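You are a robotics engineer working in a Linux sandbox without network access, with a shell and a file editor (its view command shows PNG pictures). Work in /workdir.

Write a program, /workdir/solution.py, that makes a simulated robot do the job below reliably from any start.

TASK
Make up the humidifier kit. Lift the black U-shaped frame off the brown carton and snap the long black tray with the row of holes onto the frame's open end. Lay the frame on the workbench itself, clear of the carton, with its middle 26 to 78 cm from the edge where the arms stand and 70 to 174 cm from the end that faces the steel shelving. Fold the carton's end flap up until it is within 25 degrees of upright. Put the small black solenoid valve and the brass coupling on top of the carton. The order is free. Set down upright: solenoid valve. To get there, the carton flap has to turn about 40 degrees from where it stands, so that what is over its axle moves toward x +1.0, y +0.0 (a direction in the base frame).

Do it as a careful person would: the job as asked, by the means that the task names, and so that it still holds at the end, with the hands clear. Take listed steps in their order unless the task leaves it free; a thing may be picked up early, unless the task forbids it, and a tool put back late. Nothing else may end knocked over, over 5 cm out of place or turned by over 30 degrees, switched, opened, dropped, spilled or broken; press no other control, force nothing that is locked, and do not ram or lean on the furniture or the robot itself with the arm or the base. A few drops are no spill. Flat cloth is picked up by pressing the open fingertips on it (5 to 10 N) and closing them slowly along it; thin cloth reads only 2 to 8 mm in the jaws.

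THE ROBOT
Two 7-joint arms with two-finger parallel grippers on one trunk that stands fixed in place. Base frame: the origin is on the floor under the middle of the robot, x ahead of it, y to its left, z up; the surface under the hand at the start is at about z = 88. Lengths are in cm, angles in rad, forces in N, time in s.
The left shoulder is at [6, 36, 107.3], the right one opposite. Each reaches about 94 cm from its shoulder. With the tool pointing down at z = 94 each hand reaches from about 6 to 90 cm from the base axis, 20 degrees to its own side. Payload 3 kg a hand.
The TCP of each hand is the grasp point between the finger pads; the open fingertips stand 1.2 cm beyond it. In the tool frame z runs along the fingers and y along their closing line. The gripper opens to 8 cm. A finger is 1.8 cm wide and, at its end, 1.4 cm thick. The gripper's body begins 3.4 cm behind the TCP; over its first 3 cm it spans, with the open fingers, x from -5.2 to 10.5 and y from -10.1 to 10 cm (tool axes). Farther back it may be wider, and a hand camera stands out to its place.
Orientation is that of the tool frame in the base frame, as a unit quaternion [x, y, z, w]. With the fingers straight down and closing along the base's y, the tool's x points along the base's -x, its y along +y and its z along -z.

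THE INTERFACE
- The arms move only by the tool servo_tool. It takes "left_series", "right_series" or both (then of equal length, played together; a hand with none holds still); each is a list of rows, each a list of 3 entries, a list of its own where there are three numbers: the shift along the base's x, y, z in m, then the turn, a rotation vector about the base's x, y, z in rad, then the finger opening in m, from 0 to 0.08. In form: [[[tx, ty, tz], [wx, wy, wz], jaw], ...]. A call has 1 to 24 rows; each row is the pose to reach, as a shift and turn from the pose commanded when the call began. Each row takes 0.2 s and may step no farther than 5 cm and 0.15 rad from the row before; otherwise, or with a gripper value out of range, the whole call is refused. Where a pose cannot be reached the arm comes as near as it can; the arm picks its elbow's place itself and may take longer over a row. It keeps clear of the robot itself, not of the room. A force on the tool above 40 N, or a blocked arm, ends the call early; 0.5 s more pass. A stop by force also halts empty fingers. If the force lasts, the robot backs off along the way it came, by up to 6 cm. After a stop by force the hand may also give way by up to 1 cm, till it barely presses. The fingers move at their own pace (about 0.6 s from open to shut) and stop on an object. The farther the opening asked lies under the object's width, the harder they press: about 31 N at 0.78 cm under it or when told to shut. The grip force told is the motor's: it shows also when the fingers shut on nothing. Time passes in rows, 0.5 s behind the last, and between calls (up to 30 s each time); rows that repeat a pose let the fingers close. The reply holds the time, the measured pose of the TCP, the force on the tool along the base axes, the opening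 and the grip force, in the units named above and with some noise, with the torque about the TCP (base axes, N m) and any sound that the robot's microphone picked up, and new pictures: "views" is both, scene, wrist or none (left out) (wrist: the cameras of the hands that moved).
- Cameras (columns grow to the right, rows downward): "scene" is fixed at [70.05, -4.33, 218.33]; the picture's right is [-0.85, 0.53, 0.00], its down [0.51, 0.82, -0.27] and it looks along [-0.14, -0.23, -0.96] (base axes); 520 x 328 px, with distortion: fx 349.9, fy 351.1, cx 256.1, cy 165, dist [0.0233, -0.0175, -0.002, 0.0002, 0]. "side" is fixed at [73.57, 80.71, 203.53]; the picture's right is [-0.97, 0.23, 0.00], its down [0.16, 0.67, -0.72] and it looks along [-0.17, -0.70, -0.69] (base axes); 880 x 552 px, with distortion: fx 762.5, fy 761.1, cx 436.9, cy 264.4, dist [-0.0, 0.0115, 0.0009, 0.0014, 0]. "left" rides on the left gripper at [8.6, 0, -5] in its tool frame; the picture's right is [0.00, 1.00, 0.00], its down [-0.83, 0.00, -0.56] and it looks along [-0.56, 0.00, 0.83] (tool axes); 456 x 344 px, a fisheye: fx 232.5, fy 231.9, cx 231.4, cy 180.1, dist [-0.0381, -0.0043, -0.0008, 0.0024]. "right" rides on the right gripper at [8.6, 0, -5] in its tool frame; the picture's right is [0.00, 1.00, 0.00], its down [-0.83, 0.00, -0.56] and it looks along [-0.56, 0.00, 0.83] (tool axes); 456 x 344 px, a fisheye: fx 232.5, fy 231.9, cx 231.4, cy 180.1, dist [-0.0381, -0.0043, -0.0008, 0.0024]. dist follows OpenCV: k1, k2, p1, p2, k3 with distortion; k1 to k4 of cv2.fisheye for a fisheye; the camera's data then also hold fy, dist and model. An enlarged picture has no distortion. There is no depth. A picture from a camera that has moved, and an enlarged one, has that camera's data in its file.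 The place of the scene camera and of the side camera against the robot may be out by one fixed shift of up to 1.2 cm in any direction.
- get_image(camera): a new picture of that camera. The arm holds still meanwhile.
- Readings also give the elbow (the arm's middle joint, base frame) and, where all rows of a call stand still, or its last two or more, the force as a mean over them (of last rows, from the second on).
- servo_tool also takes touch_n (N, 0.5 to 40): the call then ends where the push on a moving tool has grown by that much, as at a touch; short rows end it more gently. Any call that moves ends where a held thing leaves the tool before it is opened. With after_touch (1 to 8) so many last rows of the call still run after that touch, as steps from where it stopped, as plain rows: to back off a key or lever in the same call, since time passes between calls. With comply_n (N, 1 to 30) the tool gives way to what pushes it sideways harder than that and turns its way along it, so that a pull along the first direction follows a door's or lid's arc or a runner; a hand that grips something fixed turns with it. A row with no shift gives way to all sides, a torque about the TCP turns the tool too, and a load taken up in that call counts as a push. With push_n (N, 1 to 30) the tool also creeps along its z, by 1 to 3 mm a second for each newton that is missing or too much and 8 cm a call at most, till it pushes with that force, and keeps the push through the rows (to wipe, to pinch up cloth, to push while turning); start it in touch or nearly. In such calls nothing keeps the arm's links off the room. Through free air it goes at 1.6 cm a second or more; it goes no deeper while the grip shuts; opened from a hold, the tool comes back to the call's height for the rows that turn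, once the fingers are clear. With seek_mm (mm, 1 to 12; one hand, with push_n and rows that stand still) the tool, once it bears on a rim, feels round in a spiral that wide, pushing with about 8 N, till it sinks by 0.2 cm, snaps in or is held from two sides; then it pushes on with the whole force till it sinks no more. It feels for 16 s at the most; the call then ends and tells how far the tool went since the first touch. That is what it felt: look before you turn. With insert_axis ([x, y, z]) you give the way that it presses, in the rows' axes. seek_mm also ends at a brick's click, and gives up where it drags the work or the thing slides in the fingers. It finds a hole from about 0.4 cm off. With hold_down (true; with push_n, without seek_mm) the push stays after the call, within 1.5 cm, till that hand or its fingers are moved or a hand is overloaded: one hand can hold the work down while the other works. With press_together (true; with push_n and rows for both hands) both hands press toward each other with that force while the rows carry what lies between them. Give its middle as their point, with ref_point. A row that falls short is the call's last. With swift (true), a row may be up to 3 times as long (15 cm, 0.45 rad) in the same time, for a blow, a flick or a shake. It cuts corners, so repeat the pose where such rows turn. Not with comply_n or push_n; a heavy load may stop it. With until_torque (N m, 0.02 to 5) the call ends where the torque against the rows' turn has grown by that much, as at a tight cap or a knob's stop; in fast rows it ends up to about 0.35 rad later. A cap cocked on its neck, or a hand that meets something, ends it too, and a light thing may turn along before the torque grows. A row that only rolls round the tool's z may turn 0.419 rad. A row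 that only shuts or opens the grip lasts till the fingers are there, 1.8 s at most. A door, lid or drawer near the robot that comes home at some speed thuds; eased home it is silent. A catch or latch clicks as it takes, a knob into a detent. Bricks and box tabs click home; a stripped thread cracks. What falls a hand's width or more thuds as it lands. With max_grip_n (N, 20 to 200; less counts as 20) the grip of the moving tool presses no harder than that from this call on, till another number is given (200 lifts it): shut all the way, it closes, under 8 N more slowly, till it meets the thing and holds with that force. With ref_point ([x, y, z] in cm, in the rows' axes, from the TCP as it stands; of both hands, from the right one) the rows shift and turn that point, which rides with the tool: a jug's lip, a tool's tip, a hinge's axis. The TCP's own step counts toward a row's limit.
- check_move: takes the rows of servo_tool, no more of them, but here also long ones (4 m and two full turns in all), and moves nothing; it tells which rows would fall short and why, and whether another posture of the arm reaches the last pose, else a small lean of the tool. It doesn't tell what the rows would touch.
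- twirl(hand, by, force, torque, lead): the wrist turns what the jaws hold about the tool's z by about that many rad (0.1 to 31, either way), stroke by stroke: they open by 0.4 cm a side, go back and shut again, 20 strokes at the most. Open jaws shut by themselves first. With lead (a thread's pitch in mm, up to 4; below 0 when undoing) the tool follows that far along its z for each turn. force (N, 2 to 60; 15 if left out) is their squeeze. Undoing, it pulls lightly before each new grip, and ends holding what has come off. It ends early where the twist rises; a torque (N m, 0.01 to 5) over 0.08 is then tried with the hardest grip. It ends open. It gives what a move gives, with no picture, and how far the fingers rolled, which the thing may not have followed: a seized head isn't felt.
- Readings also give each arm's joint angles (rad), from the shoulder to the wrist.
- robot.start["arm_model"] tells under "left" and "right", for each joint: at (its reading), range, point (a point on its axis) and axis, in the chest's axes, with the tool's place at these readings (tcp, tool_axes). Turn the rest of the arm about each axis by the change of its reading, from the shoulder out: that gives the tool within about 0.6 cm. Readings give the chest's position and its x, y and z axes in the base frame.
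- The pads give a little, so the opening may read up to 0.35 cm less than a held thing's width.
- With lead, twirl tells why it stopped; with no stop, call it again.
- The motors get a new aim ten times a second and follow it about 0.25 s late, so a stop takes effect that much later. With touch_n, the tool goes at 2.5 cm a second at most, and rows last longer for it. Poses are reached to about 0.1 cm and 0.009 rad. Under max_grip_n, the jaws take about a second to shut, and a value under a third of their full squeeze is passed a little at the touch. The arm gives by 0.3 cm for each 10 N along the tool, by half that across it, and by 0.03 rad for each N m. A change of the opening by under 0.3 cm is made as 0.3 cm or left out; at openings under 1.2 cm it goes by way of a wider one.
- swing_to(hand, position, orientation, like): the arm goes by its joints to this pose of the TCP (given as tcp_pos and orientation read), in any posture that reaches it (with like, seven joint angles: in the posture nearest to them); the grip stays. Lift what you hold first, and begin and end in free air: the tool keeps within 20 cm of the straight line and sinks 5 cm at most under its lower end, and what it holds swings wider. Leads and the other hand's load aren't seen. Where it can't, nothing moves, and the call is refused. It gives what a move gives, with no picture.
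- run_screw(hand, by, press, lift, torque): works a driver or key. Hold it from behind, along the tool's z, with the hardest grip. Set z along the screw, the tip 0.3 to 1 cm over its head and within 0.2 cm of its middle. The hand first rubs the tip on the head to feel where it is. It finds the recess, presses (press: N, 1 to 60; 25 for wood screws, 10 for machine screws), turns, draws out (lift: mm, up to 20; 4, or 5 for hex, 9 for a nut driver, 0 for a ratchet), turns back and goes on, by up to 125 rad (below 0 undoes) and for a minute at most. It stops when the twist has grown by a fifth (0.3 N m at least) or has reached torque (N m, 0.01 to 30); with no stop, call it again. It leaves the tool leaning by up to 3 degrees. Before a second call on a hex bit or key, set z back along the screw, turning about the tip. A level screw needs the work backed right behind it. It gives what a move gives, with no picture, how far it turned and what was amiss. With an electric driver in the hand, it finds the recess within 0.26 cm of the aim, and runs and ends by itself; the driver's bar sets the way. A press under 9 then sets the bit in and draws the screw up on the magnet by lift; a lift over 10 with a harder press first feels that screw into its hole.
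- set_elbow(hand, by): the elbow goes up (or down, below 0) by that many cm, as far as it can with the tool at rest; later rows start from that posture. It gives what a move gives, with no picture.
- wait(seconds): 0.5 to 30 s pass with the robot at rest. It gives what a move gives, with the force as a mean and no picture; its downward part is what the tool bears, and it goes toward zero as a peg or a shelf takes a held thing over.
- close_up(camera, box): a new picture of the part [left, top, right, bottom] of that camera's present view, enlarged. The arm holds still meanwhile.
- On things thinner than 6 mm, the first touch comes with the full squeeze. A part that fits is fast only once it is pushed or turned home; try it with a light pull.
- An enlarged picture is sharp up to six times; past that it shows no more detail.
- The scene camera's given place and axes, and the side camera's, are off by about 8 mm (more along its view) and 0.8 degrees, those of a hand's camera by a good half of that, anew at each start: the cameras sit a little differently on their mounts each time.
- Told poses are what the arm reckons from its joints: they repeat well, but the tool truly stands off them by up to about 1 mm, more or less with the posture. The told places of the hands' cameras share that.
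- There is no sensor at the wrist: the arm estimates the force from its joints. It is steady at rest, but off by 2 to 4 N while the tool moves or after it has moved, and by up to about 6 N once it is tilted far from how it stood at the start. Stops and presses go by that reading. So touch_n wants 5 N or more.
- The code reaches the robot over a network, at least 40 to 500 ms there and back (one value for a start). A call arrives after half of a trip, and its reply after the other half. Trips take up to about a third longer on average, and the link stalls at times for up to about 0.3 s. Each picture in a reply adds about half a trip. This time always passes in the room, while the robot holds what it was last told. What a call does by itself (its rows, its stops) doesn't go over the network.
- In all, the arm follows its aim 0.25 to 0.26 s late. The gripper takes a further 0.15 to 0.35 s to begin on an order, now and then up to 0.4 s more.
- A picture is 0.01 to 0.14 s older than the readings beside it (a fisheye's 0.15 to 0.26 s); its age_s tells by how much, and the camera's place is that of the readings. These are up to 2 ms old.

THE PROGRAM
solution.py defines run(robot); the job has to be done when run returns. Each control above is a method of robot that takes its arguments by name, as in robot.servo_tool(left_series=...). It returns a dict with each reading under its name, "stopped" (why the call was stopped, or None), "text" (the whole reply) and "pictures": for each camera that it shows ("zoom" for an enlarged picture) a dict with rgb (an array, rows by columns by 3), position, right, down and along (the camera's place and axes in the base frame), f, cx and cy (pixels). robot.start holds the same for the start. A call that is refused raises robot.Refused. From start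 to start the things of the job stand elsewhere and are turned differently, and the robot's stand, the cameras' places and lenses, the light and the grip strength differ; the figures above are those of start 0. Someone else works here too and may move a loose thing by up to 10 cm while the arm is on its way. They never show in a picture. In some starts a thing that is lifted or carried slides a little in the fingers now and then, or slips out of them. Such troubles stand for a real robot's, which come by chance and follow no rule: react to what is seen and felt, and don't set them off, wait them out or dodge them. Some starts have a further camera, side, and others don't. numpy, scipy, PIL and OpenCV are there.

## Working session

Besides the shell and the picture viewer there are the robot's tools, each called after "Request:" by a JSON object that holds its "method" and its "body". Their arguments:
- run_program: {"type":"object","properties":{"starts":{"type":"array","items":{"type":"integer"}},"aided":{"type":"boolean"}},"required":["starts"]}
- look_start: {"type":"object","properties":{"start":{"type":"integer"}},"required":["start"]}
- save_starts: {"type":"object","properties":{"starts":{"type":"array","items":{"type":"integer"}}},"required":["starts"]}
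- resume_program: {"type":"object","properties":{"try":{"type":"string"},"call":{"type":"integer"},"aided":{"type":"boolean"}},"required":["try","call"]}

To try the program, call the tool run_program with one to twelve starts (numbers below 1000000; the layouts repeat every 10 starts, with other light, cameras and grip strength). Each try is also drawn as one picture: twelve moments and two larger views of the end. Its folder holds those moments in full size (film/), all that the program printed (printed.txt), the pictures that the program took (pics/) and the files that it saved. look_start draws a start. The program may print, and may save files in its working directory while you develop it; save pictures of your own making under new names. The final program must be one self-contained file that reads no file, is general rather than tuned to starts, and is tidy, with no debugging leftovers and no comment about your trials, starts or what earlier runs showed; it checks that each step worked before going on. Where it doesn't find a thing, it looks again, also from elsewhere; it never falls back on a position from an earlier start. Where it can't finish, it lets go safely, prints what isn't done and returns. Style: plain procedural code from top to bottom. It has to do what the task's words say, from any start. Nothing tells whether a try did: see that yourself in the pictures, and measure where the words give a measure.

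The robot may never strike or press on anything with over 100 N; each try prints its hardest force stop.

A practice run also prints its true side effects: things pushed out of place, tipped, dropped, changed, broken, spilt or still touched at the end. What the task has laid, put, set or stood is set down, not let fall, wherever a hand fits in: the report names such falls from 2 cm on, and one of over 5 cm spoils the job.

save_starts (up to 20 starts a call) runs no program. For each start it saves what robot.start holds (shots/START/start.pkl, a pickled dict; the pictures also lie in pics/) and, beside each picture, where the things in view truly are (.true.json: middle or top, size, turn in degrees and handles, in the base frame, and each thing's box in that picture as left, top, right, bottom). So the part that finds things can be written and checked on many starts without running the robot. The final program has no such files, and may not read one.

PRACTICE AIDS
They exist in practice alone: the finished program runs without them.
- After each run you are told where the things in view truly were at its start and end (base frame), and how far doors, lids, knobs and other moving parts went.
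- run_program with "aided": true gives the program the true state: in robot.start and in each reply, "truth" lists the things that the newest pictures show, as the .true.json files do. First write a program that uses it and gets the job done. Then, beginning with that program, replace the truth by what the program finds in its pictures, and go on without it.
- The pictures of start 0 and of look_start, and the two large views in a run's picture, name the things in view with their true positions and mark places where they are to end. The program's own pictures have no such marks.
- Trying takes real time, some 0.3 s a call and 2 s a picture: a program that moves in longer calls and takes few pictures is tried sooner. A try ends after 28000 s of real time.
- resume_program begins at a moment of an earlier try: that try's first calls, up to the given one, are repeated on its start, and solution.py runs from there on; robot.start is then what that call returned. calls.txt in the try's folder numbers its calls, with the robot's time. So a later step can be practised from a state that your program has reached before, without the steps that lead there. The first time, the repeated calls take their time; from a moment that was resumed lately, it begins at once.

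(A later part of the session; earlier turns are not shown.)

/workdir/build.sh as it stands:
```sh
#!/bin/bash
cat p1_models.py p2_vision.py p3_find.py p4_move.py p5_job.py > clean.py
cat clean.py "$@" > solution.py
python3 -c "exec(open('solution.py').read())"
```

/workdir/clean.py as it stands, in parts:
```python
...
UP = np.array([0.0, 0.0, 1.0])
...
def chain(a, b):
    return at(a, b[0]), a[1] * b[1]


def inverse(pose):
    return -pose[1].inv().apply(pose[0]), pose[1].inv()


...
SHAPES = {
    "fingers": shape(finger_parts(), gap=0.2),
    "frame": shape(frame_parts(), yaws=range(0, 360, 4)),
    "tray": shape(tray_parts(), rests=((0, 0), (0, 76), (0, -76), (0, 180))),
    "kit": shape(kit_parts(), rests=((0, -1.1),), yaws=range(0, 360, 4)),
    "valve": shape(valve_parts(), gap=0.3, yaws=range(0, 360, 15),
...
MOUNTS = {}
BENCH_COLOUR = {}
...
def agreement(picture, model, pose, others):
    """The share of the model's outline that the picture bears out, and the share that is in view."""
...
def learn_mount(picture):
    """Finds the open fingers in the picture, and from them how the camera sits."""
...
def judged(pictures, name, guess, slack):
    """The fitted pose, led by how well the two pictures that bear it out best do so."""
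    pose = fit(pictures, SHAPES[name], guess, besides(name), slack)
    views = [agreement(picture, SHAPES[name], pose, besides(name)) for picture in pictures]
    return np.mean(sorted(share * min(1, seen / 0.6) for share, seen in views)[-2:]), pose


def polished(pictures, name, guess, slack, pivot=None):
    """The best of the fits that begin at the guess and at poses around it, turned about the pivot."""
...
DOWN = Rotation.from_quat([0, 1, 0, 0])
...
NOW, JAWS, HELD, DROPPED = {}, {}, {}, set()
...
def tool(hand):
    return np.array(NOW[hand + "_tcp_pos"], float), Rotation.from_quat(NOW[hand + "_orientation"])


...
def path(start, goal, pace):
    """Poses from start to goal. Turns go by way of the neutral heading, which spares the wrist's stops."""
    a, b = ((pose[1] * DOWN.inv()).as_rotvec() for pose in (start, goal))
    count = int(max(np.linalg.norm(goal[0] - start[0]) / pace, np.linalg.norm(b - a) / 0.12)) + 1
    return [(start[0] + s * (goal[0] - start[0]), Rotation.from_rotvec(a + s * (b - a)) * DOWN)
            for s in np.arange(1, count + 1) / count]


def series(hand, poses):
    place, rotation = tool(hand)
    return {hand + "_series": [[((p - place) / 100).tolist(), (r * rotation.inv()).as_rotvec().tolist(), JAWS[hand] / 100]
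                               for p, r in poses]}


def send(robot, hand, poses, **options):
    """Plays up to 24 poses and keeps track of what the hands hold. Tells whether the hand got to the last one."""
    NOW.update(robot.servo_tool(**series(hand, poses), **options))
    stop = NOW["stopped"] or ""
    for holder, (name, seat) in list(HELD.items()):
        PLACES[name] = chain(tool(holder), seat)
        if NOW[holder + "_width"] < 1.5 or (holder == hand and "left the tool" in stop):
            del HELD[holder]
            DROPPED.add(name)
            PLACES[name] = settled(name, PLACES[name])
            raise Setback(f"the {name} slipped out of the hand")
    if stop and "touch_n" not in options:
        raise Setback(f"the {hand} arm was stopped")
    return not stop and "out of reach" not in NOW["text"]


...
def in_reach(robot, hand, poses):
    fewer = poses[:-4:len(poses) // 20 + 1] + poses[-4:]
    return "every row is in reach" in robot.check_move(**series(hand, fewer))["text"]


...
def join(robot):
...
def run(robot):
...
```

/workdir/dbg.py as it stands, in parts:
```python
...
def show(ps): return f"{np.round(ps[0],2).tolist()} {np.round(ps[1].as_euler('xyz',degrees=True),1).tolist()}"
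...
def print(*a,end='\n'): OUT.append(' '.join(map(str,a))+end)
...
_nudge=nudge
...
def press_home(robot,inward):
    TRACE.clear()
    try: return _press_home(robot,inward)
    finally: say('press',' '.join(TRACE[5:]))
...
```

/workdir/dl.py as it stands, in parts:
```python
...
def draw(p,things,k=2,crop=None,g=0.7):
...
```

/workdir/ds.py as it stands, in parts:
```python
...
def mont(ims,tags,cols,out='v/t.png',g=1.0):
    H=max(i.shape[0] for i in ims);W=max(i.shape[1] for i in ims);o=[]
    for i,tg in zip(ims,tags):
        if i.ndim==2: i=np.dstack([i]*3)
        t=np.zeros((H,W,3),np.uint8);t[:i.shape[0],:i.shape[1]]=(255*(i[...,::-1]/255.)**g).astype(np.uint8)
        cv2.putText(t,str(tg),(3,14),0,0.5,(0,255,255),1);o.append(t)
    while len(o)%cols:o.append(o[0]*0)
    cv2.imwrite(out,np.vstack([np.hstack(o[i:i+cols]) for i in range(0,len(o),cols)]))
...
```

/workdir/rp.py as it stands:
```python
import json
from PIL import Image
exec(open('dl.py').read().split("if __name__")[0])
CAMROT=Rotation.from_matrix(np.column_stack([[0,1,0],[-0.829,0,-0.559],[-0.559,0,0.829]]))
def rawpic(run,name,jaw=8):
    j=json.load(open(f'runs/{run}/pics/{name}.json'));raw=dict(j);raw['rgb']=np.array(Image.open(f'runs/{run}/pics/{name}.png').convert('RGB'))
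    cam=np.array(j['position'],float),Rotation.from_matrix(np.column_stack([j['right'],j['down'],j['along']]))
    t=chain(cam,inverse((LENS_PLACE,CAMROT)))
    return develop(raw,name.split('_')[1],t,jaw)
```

Request:
{"method": "run_program", "body": {"starts": [90,91,92,93,94,95,96,97,98,99]}}

```text
start 90: the program ran to its end; ended at 712 s after 429 calls; force stops 0; side effects: none; picture: runs/070_start90/film.png
truly, at the start (base frame, cm): new pad frame middle [53.0, -4.8, 95.8], turned 180.0 degrees; grey workbench top [82.0, -35.0, 88.0], turned -90.0 degrees; carton flap middle [31.1, -2.0, 89.7], turned to 45.0 degrees (shut 0.0, open 170.0); brass coupling middle [67.0, -82.8, 89.4], turned 117.0 degrees; water panel carton middle [50.1, -2.0, 90.5], turned 0.0 degrees; solenoid valve middle [78.6, -31.0, 90.9], turned 80.0 degrees; clean distribution tray middle [55.0, -35.0, 90.5], turned 0.0 degrees; tuck tongue middle [30.1, -2.0, 91.9], turned to -0.0 degrees (shut 0.0, open 95.0)
truly, at the end (base frame, cm): new pad frame middle [87.1, 3.8, 91.2], turned -165.0 degrees; grey workbench top [82.0, -35.0, 88.0], turned -90.0 degrees; carton flap middle [32.4, -2.1, 90.3], turned to 18.5 degrees (shut 0.0, open 170.0); brass coupling middle [45.5, -7.0, 94.4], turned 120.0 degrees; water panel carton middle [50.5, -2.0, 90.5], turned 0.0 degrees; solenoid valve middle [57.8, 3.1, 95.9], turned 30.0 degrees; ink pad middle [65.4, 48.5, 88.6], turned -90.0 degrees; cleaning cloth middle [45.5, 70.4, 88.3], its own corners [[31.1, 83.5, 88.3], [32.5, 56.7, 88.6], [59.7, 57.8, 88.1], [59.0, 84.4, 88.3]], 96% lying open
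truly, parts that move: carton flap turns from 0 (shut) to 170 (open) degrees: 45 at the start, 18.5 to 45 on the way, 18.5 at the end; tuck tongue turns from 0 (shut) to 95 (open) degrees: -0 at the start, -0 to 0.3 on the way, 0.2 at the end; ink pad lid turns from 0 (shut) to 180 (open) degrees: 180 at the start, 180 to 180 on the way, 180 at the end; parcel scale tare button slides from 0 (shut) to 2 (open) mm: -0 at the start, -0 to -0 on the way, -0 at the end; spray bottle trigger turns from 0 (shut) to 20 (open) degrees: -0 at the start, -0 to -0 on the way, -0 at the end; power switch turns from 0 (shut) to 70 (open) degrees: 0 at the start, 0 to 0 on the way, 0 at the end; humidity dial turns from 0 (shut) to 270 (open) degrees: 0 at the start, 0 to 0 on the way, 0 at the end; water valve lever turns from 0 (shut) to 90 (open) degrees: 0 at the start, 0 to 0 on the way, 0 at the end
Setback: the valve slipped out of the hand.
The kit is made up.

start 91: the program ran to its end; ended at 556 s after 384 calls; force stops 0; side effects: none; picture: runs/070_start91/film.png
truly, at the start (base frame, cm): new pad frame middle [48.0, -4.8, 95.8], turned 180.0 degrees; grey workbench top [77.0, -35.0, 88.0], turned -90.0 degrees; carton flap middle [26.1, -2.0, 89.7], turned to 45.0 degrees (shut 0.0, open 170.0); brass coupling middle [68.6, -58.8, 89.4], turned -162.0 degrees; water panel carton middle [45.1, -2.0, 90.5], turned 0.0 degrees; solenoid valve middle [74.4, -32.6, 90.9], turned -81.0 degrees; clean distribution tray middle [50.0, -35.0, 90.5], turned 0.0 degrees
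truly, at the end (base frame, cm): new pad frame middle [80.8, 0.0, 91.2], turned -180.0 degrees; grey workbench top [77.0, -35.0, 88.0], turned -90.0 degrees; carton flap middle [27.4, -2.0, 90.3], turned to 18.5 degrees (shut 0.0, open 170.0); brass coupling middle [40.6, -7.1, 94.4], turned -60.0 degrees; water panel carton middle [45.6, -2.0, 90.5], turned 0.0 degrees; solenoid valve middle [53.5, 3.0, 95.9], turned -60.0 degrees; ink pad middle [60.4, 48.5, 88.6], turned -90.0 degrees; rubber stamp middle [64.0, 60.0, 91.9], turned -86.0 degrees; cleaning cloth middle [40.5, 70.4, 88.3], its own corners [[26.1, 83.5, 88.3], [27.5, 56.7, 88.6], [54.7, 57.8, 88.1], [54.0, 84.4, 88.3]], 96% lying open; ink pad lid middle [67.8, 48.5, 88.2], turned to 180.0 degrees (shut 0.0, open 180.0)
truly, parts that move: carton flap turns from 0 (shut) to 170 (open) degrees: 45 at the start, 18.5 to 45 on the way, 18.5 at the end; ink pad lid turns from 0 (shut) to 180 (open) degrees: 180 at the start, 180 to 180 on the way, 180 at the end; tuck tongue turns from 0 (shut) to 95 (open) degrees: -0 at the start, -0 to 0.2 on the way, 0.2 at the end; spray bottle trigger turns from 0 (shut) to 20 (open) degrees: -0 at the start, -0 to -0 on the way, -0 at the end; power switch turns from 0 (shut) to 70 (open) degrees: 0 at the start, 0 to 0 on the way, 0 at the end; humidity dial turns from 0 (shut) to 270 (open) degrees: 0 at the start, 0 to 0 on the way, 0 at the end; parcel scale tare button slides from 0 (shut) to 2 (open) mm: -0 at the start, -0 to -0 on the way, -0 at the end; water valve lever turns from 0 (shut) to 90 (open) degrees: 0 at the start, 0 to 0 on the way, 0 at the end
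The kit is made up.

start 92: the program ran to its end; ended at 593 s after 447 calls; force stops 0; side effects: pipe coupling tipped; picture: runs/070_start92/film.png
truly, at the start (base frame, cm): new pad frame middle [48.0, -4.8, 95.8], turned 180.0 degrees; grey workbench top [77.0, -35.0, 88.0], turned -90.0 degrees; carton flap middle [26.1, -2.0, 89.7], turned to 45.0 degrees (shut 0.0, open 170.0); brass coupling middle [36.0, -64.9, 89.4], turned -34.0 degrees; water panel carton middle [45.1, -2.0, 90.5], turned 0.0 degrees; solenoid valve middle [54.9, -47.7, 90.9], turned -19.0 degrees; clean distribution tray middle [50.0, -35.0, 90.5], turned 0.0 degrees; tuck tongue middle [25.1, -2.0, 91.9], turned to -0.0 degrees (shut 0.0, open 95.0)
truly, at the end (base frame, cm): new pad frame middle [80.0, -0.6, 91.2], turned -180.0 degrees; grey workbench top [77.0, -35.0, 88.0], turned -90.0 degrees; carton flap middle [27.6, -2.0, 90.3], turned to 18.5 degrees (shut 0.0, open 170.0); brass coupling middle [40.9, -7.2, 94.3], turned 120.0 degrees; water panel carton middle [45.7, -2.0, 90.5], turned 0.0 degrees; solenoid valve middle [53.2, 3.2, 95.9], turned 0.0 degrees; ink pad middle [60.4, 48.5, 88.6], turned -90.0 degrees; rubber stamp middle [64.0, 60.0, 91.9], turned -86.0 degrees; cleaning cloth middle [40.6, 70.4, 88.3], its own corners [[26.2, 83.5, 88.3], [27.5, 56.7, 88.6], [54.7, 57.8, 88.1], [54.0, 84.4, 88.3]], 96% lying open; ink pad lid middle [67.8, 48.5, 88.2], turned to 180.0 degrees (shut 0.0, open 180.0)
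truly, parts that move: carton flap turns from 0 (shut) to 170 (open) degrees: 45 at the start, 18.5 to 45 on the way, 18.5 at the end; tuck tongue turns from 0 (shut) to 95 (open) degrees: -0 at the start, -0 to 0.2 on the way, 0.2 at the end; ink pad lid turns from 0 (shut) to 180 (open) degrees: 180 at the start, 180 to 180 on the way, 180 at the end; parcel scale tare button slides from 0 (shut) to 2 (open) mm: -0 at the start, -0 to -0 on the way, -0 at the end; spray bottle trigger turns from 0 (shut) to 20 (open) degrees: -0 at the start, -0 to -0 on the way, -0 at the end; power switch turns from 0 (shut) to 70 (open) degrees: 0 at the start, 0 to 0 on the way, 0 at the end; humidity dial turns from 0 (shut) to 270 (open) degrees: 0 at the start, 0 to 0 on the way, 0 at the end; water valve lever turns from 0 (shut) to 90 (open) degrees: 0 at the start, 0 to 0 on the way, 0 at the end
Setback: the valve slipped out of the hand.
Setback: the coupling slipped out of the hand.
The kit is made up.

start 93: the program ran to its end; ended at 1328 s after 798 calls; force stops 1, the hardest at 40 N; side effects: none; picture: runs/070_start93/film.png
truly, at the start (base frame, cm): new pad frame middle [48.0, -4.8, 95.8], turned 180.0 degrees; grey workbench top [77.0, -35.0, 88.0], turned -90.0 degrees; carton flap middle [26.1, -2.0, 89.7], turned to 45.0 degrees (shut 0.0, open 170.0); brass coupling middle [67.1, -66.9, 89.4], turned -112.0 degrees; water panel carton middle [45.1, -2.0, 90.5], turned 0.0 degrees; solenoid valve middle [73.9, -29.3, 90.9], turned 8.0 degrees; clean distribution tray middle [50.0, -35.0, 90.5], turned 0.0 degrees
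truly, at the end (base frame, cm): new pad frame middle [80.3, 3.9, 91.2], turned 180.0 degrees; grey workbench top [77.0, -35.0, 88.0], turned -90.0 degrees; carton flap middle [27.7, -1.9, 90.3], turned to 18.5 degrees (shut 0.0, open 170.0); brass coupling middle [41.1, -6.8, 94.4], turned -60.0 degrees; water panel carton middle [45.8, -2.0, 90.5], turned 0.0 degrees; solenoid valve middle [53.7, 3.1, 95.9], turned 30.0 degrees; ink pad middle [60.4, 48.5, 88.6], turned -90.0 degrees; rubber stamp middle [64.0, 60.0, 91.9], turned -86.0 degrees; cleaning cloth middle [40.5, 70.4, 88.3], its own corners [[26.1, 83.5, 88.3], [27.5, 56.7, 88.6], [54.7, 57.8, 88.1], [54.0, 84.4, 88.3]], 96% lying open; ink pad lid middle [67.8, 48.5, 88.2], turned to 180.0 degrees (shut 0.0, open 180.0)
truly, parts that move: carton flap turns from 0 (shut) to 170 (open) degrees: 45 at the start, 18.5 to 45 on the way, 18.5 at the end; ink pad lid turns from 0 (shut) to 180 (open) degrees: 180 at the start, 180 to 180 on the way, 180 at the end; tuck tongue turns from 0 (shut) to 95 (open) degrees: -0 at the start, -0 to 0.3 on the way, 0.3 at the end; parcel scale tare button slides from 0 (shut) to 2 (open) mm: -0 at the start, -0 to -0 on the way, -0 at the end; spray bottle trigger turns from 0 (shut) to 20 (open) degrees: -0 at the start, -0 to -0 on the way, -0 at the end; power switch turns from 0 (shut) to 70 (open) degrees: 0 at the start, 0 to 0 on the way, 0 at the end; water valve lever turns from 0 (shut) to 90 (open) degrees: 0 at the start, 0 to 0 on the way, 0 at the end
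Setback: the tray did not snap on.
Setback: the tray did not snap on.
Setback: the right arm was stopped.
Setback: the tray did not snap on.
Setback: the tray did not snap on.
Setback: the valve is no longer where it was.
The kit is made up.

start 94: the program ran to its end; ended at 680 s after 418 calls; force stops 0; side effects: none; picture: runs/070_start94/film.png
truly, at the start (base frame, cm): new pad frame middle [53.0, -4.8, 95.8], turned 180.0 degrees; grey workbench top [82.0, -35.0, 88.0], turned -90.0 degrees; carton flap middle [31.1, -2.0, 89.7], turned to 45.0 degrees (shut 0.0, open 170.0); brass coupling middle [32.8, -55.9, 89.4], turned 145.0 degrees; water panel carton middle [50.1, -2.0, 90.5], turned 0.0 degrees; solenoid valve middle [79.4, -55.5, 90.9], turned -49.0 degrees; clean distribution tray middle [55.0, -35.0, 90.5], turned 0.0 degrees; cleaning cloth middle [45.5, 70.4, 88.3], its own corners [[31.1, 83.5, 88.3], [32.5, 56.7, 88.6], [59.7, 57.8, 88.1], [59.0, 84.4, 88.3]], 96% lying open; ink pad middle [65.4, 48.5, 88.6], turned -90.0 degrees; rubber stamp middle [69.0, 60.0, 91.9], turned -86.0 degrees; torch middle [64.0, 74.0, 90.2], turned -93.0 degrees; ink pad lid middle [72.8, 48.5, 88.2], turned to 180.0 degrees (shut 0.0, open 180.0); marker pen middle [77.0, 61.0, 88.9], turned -78.0 degrees; spray bottle middle [74.0, 81.0, 101.5], turned -20.0 degrees; nail brush middle [76.0, 71.5, 89.7], turned -10.0 degrees
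truly, at the end (base frame, cm): new pad frame middle [87.5, 3.8, 91.2], turned -165.0 degrees; grey workbench top [82.0, -35.0, 88.0], turned -90.0 degrees; carton flap middle [32.3, -2.0, 90.3], turned to 18.5 degrees (shut 0.0, open 170.0); brass coupling middle [45.5, -6.9, 94.4], turned -60.0 degrees; water panel carton middle [50.5, -2.0, 90.5], turned 0.0 degrees; solenoid valve middle [58.2, 3.1, 95.9], turned -60.0 degrees; ink pad middle [65.4, 48.5, 88.6], turned -90.0 degrees; cleaning cloth middle [45.5, 70.4, 88.3], its own corners [[31.1, 83.5, 88.3], [32.5, 56.7, 88.6], [59.7, 57.8, 88.1], [59.0, 84.4, 88.3]], 96% lying open
truly, parts that move: carton flap turns from 0 (shut) to 170 (open) degrees: 45 at the start, 18.5 to 45 on the way, 18.5 at the end; ink pad lid turns from 0 (shut) to 180 (open) degrees: 180 at the start, 180 to 180 on the way, 180 at the end; tuck tongue turns from 0 (shut) to 95 (open) degrees: -0 at the start, -0 to 0.1 on the way, 0.1 at the end; parcel scale tare button slides from 0 (shut) to 2 (open) mm: -0 at the start, -0 to -0 on the way, -0 at the end; spray bottle trigger turns from 0 (shut) to 20 (open) degrees: -0 at the start, -0 to -0 on the way, -0 at the end; power switch turns from 0 (shut) to 70 (open) degrees: 0 at the start, 0 to 0 on the way, 0 at the end; humidity dial turns from 0 (shut) to 270 (open) degrees: 0 at the start, 0 to 0 on the way, 0 at the end
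Setback: the valve is no longer where it was.
The kit is made up.

start 95: the program ran to its end; ended at 790 s after 506 calls; force stops 0; side effects: pipe coupling tipped; picture: runs/070_start95/film.png
truly, at the start (base frame, cm): new pad frame middle [48.0, 5.2, 95.8], turned 180.0 degrees; grey workbench top [77.0, -25.0, 88.0], turned -90.0 degrees; carton flap middle [26.1, 8.0, 89.7], turned to 45.0 degrees (shut 0.0, open 170.0); brass coupling middle [41.2, -72.7, 89.4], turned -113.0 degrees; water panel carton middle [45.1, 8.0, 90.5], turned 0.0 degrees; solenoid valve middle [51.7, -34.1, 90.9], turned 6.0 degrees; clean distribution tray middle [50.0, -25.0, 90.5], turned 0.0 degrees; tuck tongue middle [25.1, 8.0, 91.9], turned to -0.0 degrees (shut 0.0, open 95.0)
truly, at the end (base frame, cm): new pad frame middle [79.4, 9.9, 91.2], turned 180.0 degrees; grey workbench top [77.0, -25.0, 88.0], turned -90.0 degrees; carton flap middle [27.2, 8.0, 90.3], turned to 18.5 degrees (shut 0.0, open 170.0); brass coupling middle [40.2, 2.9, 94.3], turned -30.0 degrees; water panel carton middle [45.3, 8.0, 90.5], turned 0.0 degrees; solenoid valve middle [52.4, 12.6, 95.9], turned 150.0 degrees; ink pad middle [60.4, 58.5, 88.6], turned -90.0 degrees; power switch middle [66.4, -89.5, 112.6], turned to 0.0 degrees (shut 0.0, open 70.0)
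truly, parts that move: carton flap turns from 0 (shut) to 170 (open) degrees: 45 at the start, 18.4 to 45 on the way, 18.5 at the end; tuck tongue turns from 0 (shut) to 95 (open) degrees: -0 at the start, -0 to 0.3 on the way, 0.3 at the end; power switch turns from 0 (shut) to 70 (open) degrees: 0 at the start, 0 to 0 on the way, 0 at the end; ink pad lid turns from 0 (shut) to 180 (open) degrees: 180 at the start, 180 to 180 on the way, 180 at the end; parcel scale tare button slides from 0 (shut) to 2 (open) mm: -0 at the start, -0 to -0 on the way, -0 at the end; spray bottle trigger turns from 0 (shut) to 20 (open) degrees: -0 at the start, -0 to -0 on the way, -0 at the end; humidity dial turns from 0 (shut) to 270 (open) degrees: 0 at the start, 0 to 0 on the way, 0 at the end; water valve lever turns from 0 (shut) to 90 (open) degrees: 0 at the start, 0 to 0 on the way, 0 at the end
Setback: the valve slipped out of the hand.
Setback: the coupling slipped out of the hand.
Setback: the coupling slipped out of the hand.
The kit is made up.

start 96: the program ran to its end; ended at 531 s after 383 calls; force stops 0; side effects: none; picture: runs/070_start96/film.png
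truly, at the start (base frame, cm): new pad frame middle [48.0, -4.8, 95.8], turned 180.0 degrees; grey workbench top [77.0, -35.0, 88.0], turned -90.0 degrees; carton flap middle [26.1, -2.0, 89.7], turned to 45.0 degrees (shut 0.0, open 170.0); brass coupling middle [33.1, -82.4, 89.4], turned -106.0 degrees; water panel carton middle [45.1, -2.0, 90.5], turned 0.0 degrees; solenoid valve middle [73.1, -40.7, 90.9], turned 121.0 degrees; tuck tongue middle [25.1, -2.0, 91.9], turned to -0.0 degrees (shut 0.0, open 95.0); clean distribution tray middle [50.0, -35.0, 90.5], turned 0.0 degrees
truly, at the end (base frame, cm): new pad frame middle [79.5, 0.0, 91.2], turned 179.0 degrees; grey workbench top [77.0, -35.0, 88.0], turned -90.0 degrees; carton flap middle [27.3, -2.0, 90.3], turned to 18.5 degrees (shut 0.0, open 170.0); brass coupling middle [40.3, -6.9, 94.4], turned -60.0 degrees; water panel carton middle [45.5, -2.0, 90.5], turned 0.0 degrees; solenoid valve middle [52.6, 2.8, 95.9], turned 119.0 degrees; ink pad middle [60.4, 48.5, 88.6], turned -90.0 degrees; rubber stamp middle [64.0, 60.0, 91.9], turned -86.0 degrees; cleaning cloth middle [40.5, 70.4, 88.3], its own corners [[26.1, 83.5, 88.3], [27.5, 56.7, 88.6], [54.7, 57.8, 88.1], [54.0, 84.4, 88.3]], 96% lying open; ink pad lid middle [67.8, 48.5, 88.2], turned to 180.0 degrees (shut 0.0, open 180.0)
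truly, parts that move: carton flap turns from 0 (shut) to 170 (open) degrees: 45 at the start, 18.4 to 45 on the way, 18.5 at the end; tuck tongue turns from 0 (shut) to 95 (open) degrees: -0 at the start, -0 to 0.3 on the way, 0.2 at the end; ink pad lid turns from 0 (shut) to 180 (open) degrees: 180 at the start, 180 to 180 on the way, 180 at the end; parcel scale tare button slides from 0 (shut) to 2 (open) mm: -0 at the start, -0 to -0 on the way, -0 at the end; spray bottle trigger turns from 0 (shut) to 20 (open) degrees: -0 at the start, -0 to -0 on the way, -0 at the end; power switch turns from 0 (shut) to 70 (open) degrees: 0 at the start, 0 to 0 on the way, 0 at the end; humidity dial turns from 0 (shut) to 270 (open) degrees: 0 at the start, 0 to 0 on the way, 0 at the end; water valve lever turns from 0 (shut) to 90 (open) degrees: 0 at the start, 0 to 0 on the way, 0 at the end
The kit is made up.

start 97: the program ran to its end; ended at 604 s after 383 calls; force stops 0; side effects: none; picture: runs/070_start97/film.png
truly, at the start (base frame, cm): new pad frame middle [48.0, 0.2, 95.8], turned 180.0 degrees; grey workbench top [77.0, -30.0, 88.0], turned -90.0 degrees; carton flap middle [26.1, 3.0, 89.7], turned to 45.0 degrees (shut 0.0, open 170.0); brass coupling middle [38.7, -70.0, 89.4], turned 134.0 degrees; water panel carton middle [45.1, 3.0, 90.5], turned 0.0 degrees; solenoid valve middle [52.9, -51.2, 90.9], turned -148.0 degrees; clean distribution tray middle [50.0, -30.0, 90.5], turned 0.0 degrees; tuck tongue middle [25.1, 3.0, 91.9], turned to -0.0 degrees (shut 0.0, open 95.0)
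truly, at the end (base frame, cm): new pad frame middle [79.5, 4.3, 91.2], turned -180.0 degrees; grey workbench top [77.0, -30.0, 88.0], turned -90.0 degrees; carton flap middle [27.3, 3.0, 90.3], turned to 18.5 degrees (shut 0.0, open 170.0); brass coupling middle [40.4, -2.0, 94.4], turned 120.0 degrees; water panel carton middle [45.5, 3.0, 90.5], turned 0.0 degrees; solenoid valve middle [53.3, 8.2, 95.9], turned -60.0 degrees; ink pad middle [60.4, 53.5, 88.6], turned -90.0 degrees; rubber stamp middle [64.0, 65.0, 91.9], turned -86.0 degrees; ink pad lid middle [67.8, 53.5, 88.2], turned to 180.0 degrees (shut 0.0, open 180.0)
truly, parts that move: carton flap turns from 0 (shut) to 170 (open) degrees: 45 at the start, 18.4 to 45 on the way, 18.5 at the end; tuck tongue turns from 0 (shut) to 95 (open) degrees: -0 at the start, -0 to 0.3 on the way, 0.3 at the end; ink pad lid turns from 0 (shut) to 180 (open) degrees: 180 at the start, 180 to 180 on the way, 180 at the end; spray bottle trigger turns from 0 (shut) to 20 (open) degrees: -0 at the start, -0 to -0 on the way, -0 at the end; power switch turns from 0 (shut) to 70 (open) degrees: 0 at the start, 0 to 0 on the way, 0 at the end; humidity dial turns from 0 (shut) to 270 (open) degrees: 0 at the start, 0 to 0 on the way, 0 at the end; blower switch turns from 0 (shut) to 70 (open) degrees: 0 at the start, 0 to 0 on the way, 0 at the end; parcel scale tare button slides from 0 (shut) to 2 (open) mm: -0 at the start, -0 to -0 on the way, -0 at the end
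The kit is made up.

start 98: the program ran to its end; ended at 603 s after 381 calls; force stops 0; side effects: none; picture: runs/070_start98/film.png
truly, at the start (base frame, cm): new pad frame middle [48.0, -4.8, 95.8], turned 180.0 degrees; grey workbench top [77.0, -35.0, 88.0], turned -90.0 degrees; carton flap middle [26.1, -2.0, 89.7], turned to 45.0 degrees (shut 0.0, open 170.0); brass coupling middle [30.4, -63.9, 89.4], turned 52.0 degrees; water panel carton middle [45.1, -2.0, 90.5], turned 0.0 degrees; solenoid valve middle [60.8, -58.8, 90.9], turned -179.0 degrees; tuck tongue middle [25.1, -2.0, 91.9], turned to -0.0 degrees (shut 0.0, open 95.0); clean distribution tray middle [50.0, -35.0, 90.5], turned 0.0 degrees
truly, at the end (base frame, cm): new pad frame middle [79.2, 0.0, 91.2], turned 180.0 degrees; grey workbench top [77.0, -35.0, 88.0], turned -90.0 degrees; carton flap middle [27.3, -1.9, 90.3], turned to 18.5 degrees (shut 0.0, open 170.0); brass coupling middle [40.4, -7.1, 94.4], turned 120.0 degrees; water panel carton middle [45.4, -1.9, 90.5], turned 0.0 degrees; solenoid valve middle [53.1, 3.0, 95.9], turned -60.0 degrees; ink pad middle [60.4, 48.5, 88.6], turned -90.0 degrees; rubber stamp middle [64.0, 60.0, 91.9], turned -86.0 degrees; cleaning cloth middle [40.5, 70.4, 88.3], its own corners [[26.1, 83.5, 88.3], [27.5, 56.7, 88.6], [54.7, 57.8, 88.1], [54.0, 84.4, 88.3]], 96% lying open; ink pad lid middle [67.8, 48.5, 88.2], turned to 180.0 degrees (shut 0.0, open 180.0)
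truly, parts that move: carton flap turns from 0 (shut) to 170 (open) degrees: 45 at the start, 18.4 to 45 on the way, 18.5 at the end; tuck tongue turns from 0 (shut) to 95 (open) degrees: -0 at the start, -0 to 0.4 on the way, 0.3 at the end; ink pad lid turns from 0 (shut) to 180 (open) degrees: 180 at the start, 180 to 180 on the way, 180 at the end; spray bottle trigger turns from 0 (shut) to 20 (open) degrees: -0 at the start, -0 to -0 on the way, -0 at the end; power switch turns from 0 (shut) to 70 (open) degrees: 0 at the start, 0 to 0 on the way, 0 at the end; humidity dial turns from 0 (shut) to 270 (open) degrees: 0 at the start, 0 to 0 on the way, 0 at the end; parcel scale tare button slides from 0 (shut) to 2 (open) mm: -0 at the start, -0 to -0 on the way, -0 at the end; water valve lever turns from 0 (shut) to 90 (open) degrees: 0 at the start, 0 to 0 on the way, 0 at the end
The kit is made up.

start 99: the program ran to its end; ended at 561 s after 385 calls; force stops 0; side effects: none; picture: runs/070_start99/film.png
truly, at the start (base frame, cm): new pad frame middle [48.0, 0.2, 95.8], turned 180.0 degrees; grey workbench top [77.0, -30.0, 88.0], turned -90.0 degrees; carton flap middle [26.1, 3.0, 89.7], turned to 45.0 degrees (shut 0.0, open 170.0); brass coupling middle [58.0, -64.5, 89.4], turned -171.0 degrees; water panel carton middle [45.1, 3.0, 90.5], turned 0.0 degrees; solenoid valve middle [71.7, -25.5, 90.9], turned 33.0 degrees; clean distribution tray middle [50.0, -30.0, 90.5], turned 0.0 degrees; tuck tongue middle [25.1, 3.0, 91.9], turned to -0.0 degrees (shut 0.0, open 95.0)
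truly, at the end (base frame, cm): new pad frame middle [80.4, 5.2, 91.2], turned -180.0 degrees; grey workbench top [77.0, -30.0, 88.0], turned -90.0 degrees; carton flap middle [27.1, 3.0, 90.3], turned to 18.5 degrees (shut 0.0, open 170.0); brass coupling middle [40.1, -2.1, 94.4], turned -60.0 degrees; water panel carton middle [45.3, 3.0, 90.5], turned 0.0 degrees; solenoid valve middle [52.2, 7.5, 95.9], turned 120.0 degrees; ink pad middle [60.4, 53.5, 88.6], turned -90.0 degrees; ink pad lid middle [67.8, 53.5, 88.2], turned to 180.0 degrees (shut 0.0, open 180.0)
truly, parts that move: carton flap turns from 0 (shut) to 170 (open) degrees: 45 at the start, 18.5 to 45 on the way, 18.5 at the end; tuck tongue turns from 0 (shut) to 95 (open) degrees: -0 at the start, -0 to 0.1 on the way, 0 at the end; ink pad lid turns from 0 (shut) to 180 (open) degrees: 180 at the start, 180 to 180 on the way, 180 at the end; parcel scale tare button slides from 0 (shut) to 2 (open) mm: -0 at the start, -0 to -0 on the way, -0 at the end; spray bottle trigger turns from 0 (shut) to 20 (open) degrees: -0 at the start, -0 to -0 on the way, -0 at the end; power switch turns from 0 (shut) to 70 (open) degrees: 0 at the start, 0 to 0 on the way, 0 at the end; blower switch turns from 0 (shut) to 70 (open) degrees: 0 at the start, 0 to 0 on the way, 0 at the end; water valve lever turns from 0 (shut) to 90 (open) degrees: 0 at the start, 0 to 0 on the way, 0 at the end
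The kit is made up.
```

```bash
cd /workdir; md5sum solution.py final_v70.py clean.py; ls runs | tail -11 | tr '\n' ' '; echo; ls runs/070_start93/pics | grep png | sed 's/.png//' | sort -n | sed -n 20,75p | tr '\n' ' '; echo; awk '{print $1,$2,$4}' runs/070_start93/calls.txt | sed -n 140,260p | sed 's/servo_tool//; s/check_move/c/' | tr '\n' ';'
```

```text
19e9ff80c5a229911fbdf59897a2a21e  solution.py
19e9ff80c5a229911fbdf59897a2a21e  final_v70.py
19e9ff80c5a229911fbdf59897a2a21e  clean.py
069_start81 070_start90 070_start91 070_start92 070_start93 070_start94 070_start95 070_start96 070_start97 070_start98 070_start99 
099_right 104_right 109_right 113_right 118_right 122_right 129_left 134_left 139_left 146_left 157_right 161_right 168_right 232_right 236_right 240_right 245_right 249_right 255_right 315_right 319_right 324_right 328_right 332_right 338_right 393_right 397_right 401_right 406_right 410_right 416_right 462_right 466_right 470_right 475_right 479_right 485_right 545_right 549_right 553_right 558_right 562_right 568_right 658_left 664_left 671_left 677_right 681_right 686_right 692_right 698_right 702_right 707_right 713_right 732_right 736_right 
140 263.8 c;141 265.5 ;142 266.9 ;143 268.5 ;144 271.9 ;145 274.0 ;146 276.0 ;147 276.4 c;148 280.8 ;149 281.2 c;150 283.3 ;151 284.5 ;152 285.6 ;153 286.7 ;154 287.9 ;155 289.0 ;156 290.1 ;157 291.3 ;158 292.4 ;159 293.6 ;160 294.7 ;161 296.0 ;162 297.4 ;163 298.7 ;164 300.1 ;165 301.4 ;166 302.7 ;167 304.1 ;168 305.4 ;169 306.8 ;170 308.1 ;171 309.4 ;172 310.8 ;173 312.1 ;174 313.4 ;175 314.8 ;176 316.1 ;177 317.5 ;178 318.8 ;179 320.1 ;180 321.5 ;181 322.8 ;182 324.1 ;183 325.5 ;184 326.8 ;185 328.1 ;186 329.5 ;187 333.4 ;188 335.8 c;189 341.6 ;190 343.1 ;191 343.5 c;192 349.4 ;193 351.5 ;194 353.3 ;195 353.8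 c;196 356.3 ;197 356.8 c;198 360.7 ;199 361.1 c;200 362.5 ;201 363.2 c;202 368.1 ;203 368.5 c;204 369.9 ;205 370.6 c;206 373.9 ;207 374.3 c;208 375.7 ;209 376.6 c;210 380.0 ;211 380.4 c;212 381.7 ;213 382.4 c;214 385.2 ;215 385.6 c;216 386.9 ;217 389.8 ;218 390.3 c;219 393.6 ;220 394.1 c;221 395.8 ;222 397.1 ;223 398.8 ;224 402.1 ;225 404.4 ;226 406.4 ;227 406.9 c;228 411.2 ;229 411.7 c;230 413.6 ;231 414.7 ;232 415.9 ;233 417.0 ;234 418.2 ;235 419.3 ;236 421.0 ;237 422.2 ;238 423.3 ;239 424.4 ;240 425.6 ;241 426.8 ;242 427.9 ;243 429.6 ;244 430.8 ;245 431.9 ;246 433.2 ;247 434.3 ;248 435.4 ;249 436.6 ;250 437.8 ;251 438.9 ;252 440.1 ;253 441.2 ;254 442.3 ;255 443.7 ;256 445.0 ;257 446.4 ;258 447.7 ;259 449.0 ;260 450.4 ;
```

View /workdir/runs/070_start93/film.png

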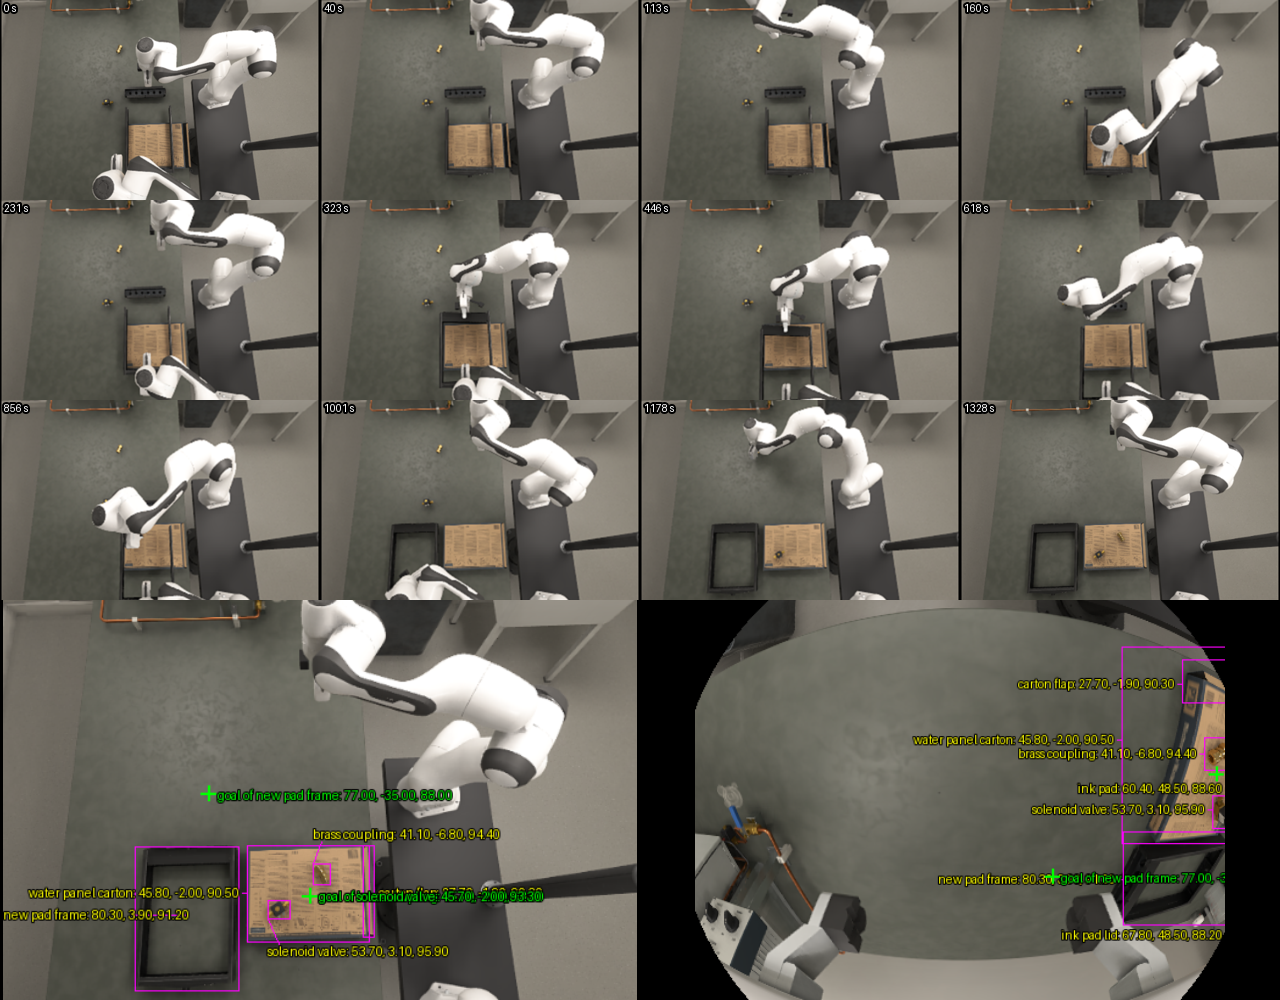

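```bash
cd /workdir; cat > e36.py <<'EOF'

def tell(*a): __import__('sys').stdout.write(' '.join(map(str,a))+'\n')
import re
def nudge(robot,hand,shift):
    _nudge(robot,hand,shift)
    tell(np.round(shift[1],2),np.round(NOW['right_wrist_force']),np.round(NOW['left_wrist_force']),np.round(tool('left')[0][1],2),np.round(tool('left')[0]-tool('right')[0],2),NOW['right_width'],re.findall(r'heard.*',NOW['text']))
def _run(robot):
    NOW.update(robot.start);JAWS.update(left=0,right=0)
    def st(tag):
        NOW.update(robot.servo_tool(**series('right',[tool('right')]*2),views='wrist'))
        t=NOW['truth'];t={o['name']:o for o in (t['things'] if isinstance(t,dict) else t)}
        f,y=t.get('new pad frame',{}),t.get('clean distribution tray',{})
        tell(tag,'F',f.get('centre'),f.get('yaw'),f.get('foot_top_z'),'T',y.get('centre'),y.get('yaw'),y.get('tilt'),y.get('foot_top_z'),'R',show(tool('right')),'L',show(tool('left')),NOW['left_grasp_force'],NOW['right_grasp_force'])
    st('before')
    try: tell(press_home(robot,tool('right')[1].apply(UP)))
    except Setback as s: tell(s,NOW['stopped'])
    st('after')
EOF
./build.sh dbg.py e36.py
```

```text
(no output)
```

Request:
{"method": "resume_program", "body": {"try": "070_start93", "call": 160, "aided": true}}

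```text
start 93: the program ran to its end; ended at 333 s after 28 calls; force stops 0; side effects: water tray tipped; pad frame is still touched; water tray is still touched; picture: runs/071_start93/film.png
truly, at the start (base frame, cm): new pad frame middle [48.0, -4.8, 95.8], turned 180.0 degrees; grey workbench top [77.0, -35.0, 88.0], turned -90.0 degrees; carton flap middle [26.1, -2.0, 89.7], turned to 45.0 degrees (shut 0.0, open 170.0); brass coupling middle [67.1, -66.9, 89.4], turned -112.0 degrees; water panel carton middle [45.1, -2.0, 90.5], turned 0.0 degrees; solenoid valve middle [73.9, -29.3, 90.9], turned 8.0 degrees; clean distribution tray middle [50.0, -35.0, 90.5], turned 0.0 degrees
truly, at the end (base frame, cm): new pad frame middle [49.2, -0.8, 105.4], turned -180.0 degrees; grey workbench top [77.0, -35.0, 88.0], turned -90.0 degrees; carton flap middle [27.7, -1.9, 90.3], turned to 18.5 degrees (shut 0.0, open 170.0); brass coupling middle [67.1, -66.9, 89.4], turned -112.0 degrees; water panel carton middle [45.8, -2.0, 90.5], turned 0.0 degrees; solenoid valve middle [73.9, -29.3, 90.9], turned 8.0 degrees; clean distribution tray middle [49.5, -17.4, 105.3], turned -3.0 degrees; tuck tongue middle [27.7, -1.9, 92.7], turned to 0.3 degrees (shut 0.0, open 95.0); ink pad middle [60.4, 48.5, 88.6], turned -90.0 degrees; ink pad lid middle [67.8, 48.5, 88.2], turned to 180.0 degrees (shut 0.0, open 180.0)
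truly, parts that move: carton flap turns from 0 (shut) to 170 (open) degrees: 45 at the start, 18.5 to 45 on the way, 18.5 at the end; ink pad lid turns from 0 (shut) to 180 (open) degrees: 180 at the start, 180 to 180 on the way, 180 at the end; tuck tongue turns from 0 (shut) to 95 (open) degrees: -0 at the start, -0 to 0.3 on the way, 0.3 at the end; parcel scale tare button slides from 0 (shut) to 2 (open) mm: -0 at the start, -0 to -0 on the way, -0 at the end
before F [49.1, -0.8, 105.4] -180.0 [102.5, 108.4] T [49.4, -20.0, 105.4] -2.0 91 [101.8, 109.0] R [49.3, -20.46, 105.18] [89.1, 0.1, -179.6] L [48.98, 16.33, 107.76] [179.9, 0.0, -179.8] 30.7 30.9
0.25 [-4.  2.  1.] [-1.  1. -1.] 16.32 [-0.36 36.53  2.63] 4.49 []
0.25 [-3.  2.  0.] [-1.  1. -1.] 16.32 [-0.38 36.24  2.57] 4.49 []
0.25 [-3.  2.  1.] [-1.  1. -1.] 16.32 [-0.37 36.01  2.59] 4.49 []
0.25 [-4.  2.  2.] [-1.  1. -1.] 16.32 [-0.41 35.8   2.61] 4.49 []
0.25 [-3.  2.  2.] [-2.  1. -1.] 16.32 [-0.35 35.47  2.63] 4.49 []
0.25 [-3.  2.  2.] [-2.  1. -1.] 16.32 [-0.36 35.24  2.63] 4.49 []
0.25 [-3.  3.  2.] [-2.  1. -1.] 16.32 [-0.36 35.03  2.63] 4.49 []
0.25 [-3.  4.  1.] [-1.  1. -2.] 16.32 [-0.36 34.72  2.59] 4.49 []
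0.25 [-2.  3.  0.] [-2.  1. -2.] 16.32 [-0.39 34.54  2.59] 4.49 []
0.25 [-2.  1. -0.] [-2.  3. -2.] 16.4 [-0.43 34.41  2.59] 4.49 []
0.25 [-2. -1. -0.] [-2.  5. -1.] 16.48 [-0.44 34.38  2.59] 4.49 []
0.25 [-2. -4. -1.] [-2.  8. -2.] 16.55 [-0.44 34.33  2.58] 4.49 []
0.25 [-2. -7. -1.] [-2. 11. -1.] 16.66 [-0.45 34.34  2.66] 4.49 []
0.25 [ -2. -10.  -1.] [-2. 12. -1.] 16.75 [-0.41 34.34  2.61] 4.49 []
0.25 [ -1. -14.  -1.] [-1. 16. -1.] 16.87 [-0.49 34.33  2.62] 4.49 []
0.25 [ -1. -16.  -1.] [-1. 19. -0.] 16.98 [-0.47 34.32  2.65] 4.49 []
0.25 [ -1. -19.  -1.] [-1. 21. -0.] 17.1 [-0.41 34.32  2.68] 4.49 []
0.25 [ -2. -22.  -2.] [-1. 25. -1.] 17.23 [-0.49 34.32  2.74] 4.49 []
0.25 [ -1. -25.  -2.] [-1. 27.  0.] 17.3 [-0.45 34.32  2.71] 4.49 []
0.25 [ -2. -28.  -3.] [-1. 31.  0.] 17.44 [-0.48 34.3   2.71] 4.49 []
0.25 [ -3. -30.  -4.] [-1. 33.  0.] 17.54 [-0.5  34.3   2.74] 4.49 []
0.25 [ -3. -34.  -4.] [-0. 36.  1.] 17.65 [-0.5  34.28  2.74] 4.49 []
0.25 [ -3. -37.  -4.] [-1. 38.  2.] 17.77 [-0.51 34.3   2.74] 4.49 []
-2.39 [-3. -6. -0.] [-1. 12. -1.] 16.68 [-0.46 34.26  2.68] 4.49 []
-0.54 [-3. -0.  0.] [ 0.  5. -1.] 16.48 [-0.43 34.28  2.67] 4.49 []
-0.2 [-3.  2.  0.] [-1.  4. -1.] 16.39 [-0.36 34.29  2.59] 4.49 []
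False
after F [49.2, -0.8, 105.4] -180.0 [102.4, 108.4] T [49.5, -17.4, 105.3] -3.0 90 [101.7, 108.9] R [49.33, -17.9, 105.14] [89.8, 0.1, 179.9] L [48.96, 16.4, 107.72] [179.8, 0.0, -179.5] 30.6 30.0
```

```bash
cd /workdir; ls runs/071_start93/pics | tr '\n' ' '; cat > t45.py <<'EOF'
exec(open('rp.py').read())
import glob,os
ims=[];tags=[]
def test(base,run,names,truths):
    MOUNTS.clear();BENCH_COLOUR.clear()
    first=sorted(glob.glob(f'runs/{base}/pics/*_right.png'),key=lambda f:int(os.path.basename(f).split('_')[0]))[1]
    learn_mount(rawpic(base,os.path.basename(first)[:-4]))
    for n,tr in zip(names,truths):
        p=rawpic(run,n,4.5)
        g=chain(p['tool'],inverse((np.array([0,0,0.4]),DOWN)))
        for tag,(s,ps) in (('j',judged([p],'tray',g,np.array([0.5,0.5,0.1,0.5,0.5,3]))),('p',polished([p],'tray',g,np.array([0.41,0.41,0.1,0.3,0.3,2]),p['tool'][0]))):
            print(run,n,tag,round(s,2),np.round(agreement(p,SHAPES['tray'],ps,{}),2),'guess',show(g),'fit',show(ps),'true',tr)
        ims.append(draw(p,{'tray':ps},k=1,g=0.5));tags.append(run[:3]+n)
n71=sorted(os.path.basename(f)[:-4] for f in glob.glob('runs/071_start93/pics/*_right.png'))
test('070_start93','071_start93',n71,['49.4 -20.0 105.4 y-2','49.5 -17.4 105.3 y-3'])
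test('060_start81','063_start81',['187_right','206_right'],['48.2 -20.1 105.7 y0','48.2 -18.4 105.7 y0'])
mont(ims,tags,4)
EOF
python3 t45.py
```

```text
190_right.json 190_right.png 219_right.json 219_right.png 071_start93 190_right j 0.12 [0.18 0.39] guess ([49.27, -20.15, 105.21], [90.91, -0.15, 0.12]) fit ([49.44, -20.16, 105.14], [90.89, -0.44, -1.91]) true 49.4 -20.0 105.4 y-2
071_start93 190_right p 0.15 [0.22 0.41] guess ([49.27, -20.15, 105.21], [90.91, -0.15, 0.12]) fit ([49.47, -20.08, 105.21], [91.01, -0.24, -2.08]) true 49.4 -20.0 105.4 y-2
071_start93 219_right j 0.14 [0.21 0.39] guess ([49.33, -17.59, 105.15], [90.2, -0.14, -0.34]) fit ([49.51, -17.6, 105.07], [90.11, -0.41, -2.78]) true 49.5 -17.4 105.3 y-3
071_start93 219_right p 0.18 [0.25 0.42] guess ([49.33, -17.59, 105.15], [90.2, -0.14, -0.34]) fit ([49.86, -17.55, 105.13], [90.26, -0.21, -2.93]) true 49.5 -17.4 105.3 y-3
063_start81 187_right j 0.11 [0.19 0.33] guess ([48.28, -20.07, 105.74], [89.76, 0.09, -0.34]) fit ([48.27, -20.2, 105.74], [89.86, 0.0, 0.5]) true 48.2 -20.1 105.7 y0
063_start81 187_right p 0.12 [0.22 0.34] guess ([48.28, -20.07, 105.74], [89.76, 0.09, -0.34]) fit ([48.41, -20.18, 105.74], [89.81, -0.01, 0.75]) true 48.2 -20.1 105.7 y0
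063_start81 206_right j 0.15 [0.27 0.33] guess ([48.26, -18.37, 105.75], [89.8, 0.07, -0.81]) fit ([48.15, -18.53, 105.75], [90.01, -0.13, -0.28]) true 48.2 -18.4 105.7 y0
063_start81 206_right p 0.17 [0.31 0.33] guess ([48.26, -18.37, 105.75], [89.8, 0.07, -0.81]) fit ([48.39, -18.49, 105.75], [89.94, -0.1, 0.07]) true 48.2 -18.4 105.7 y0
```

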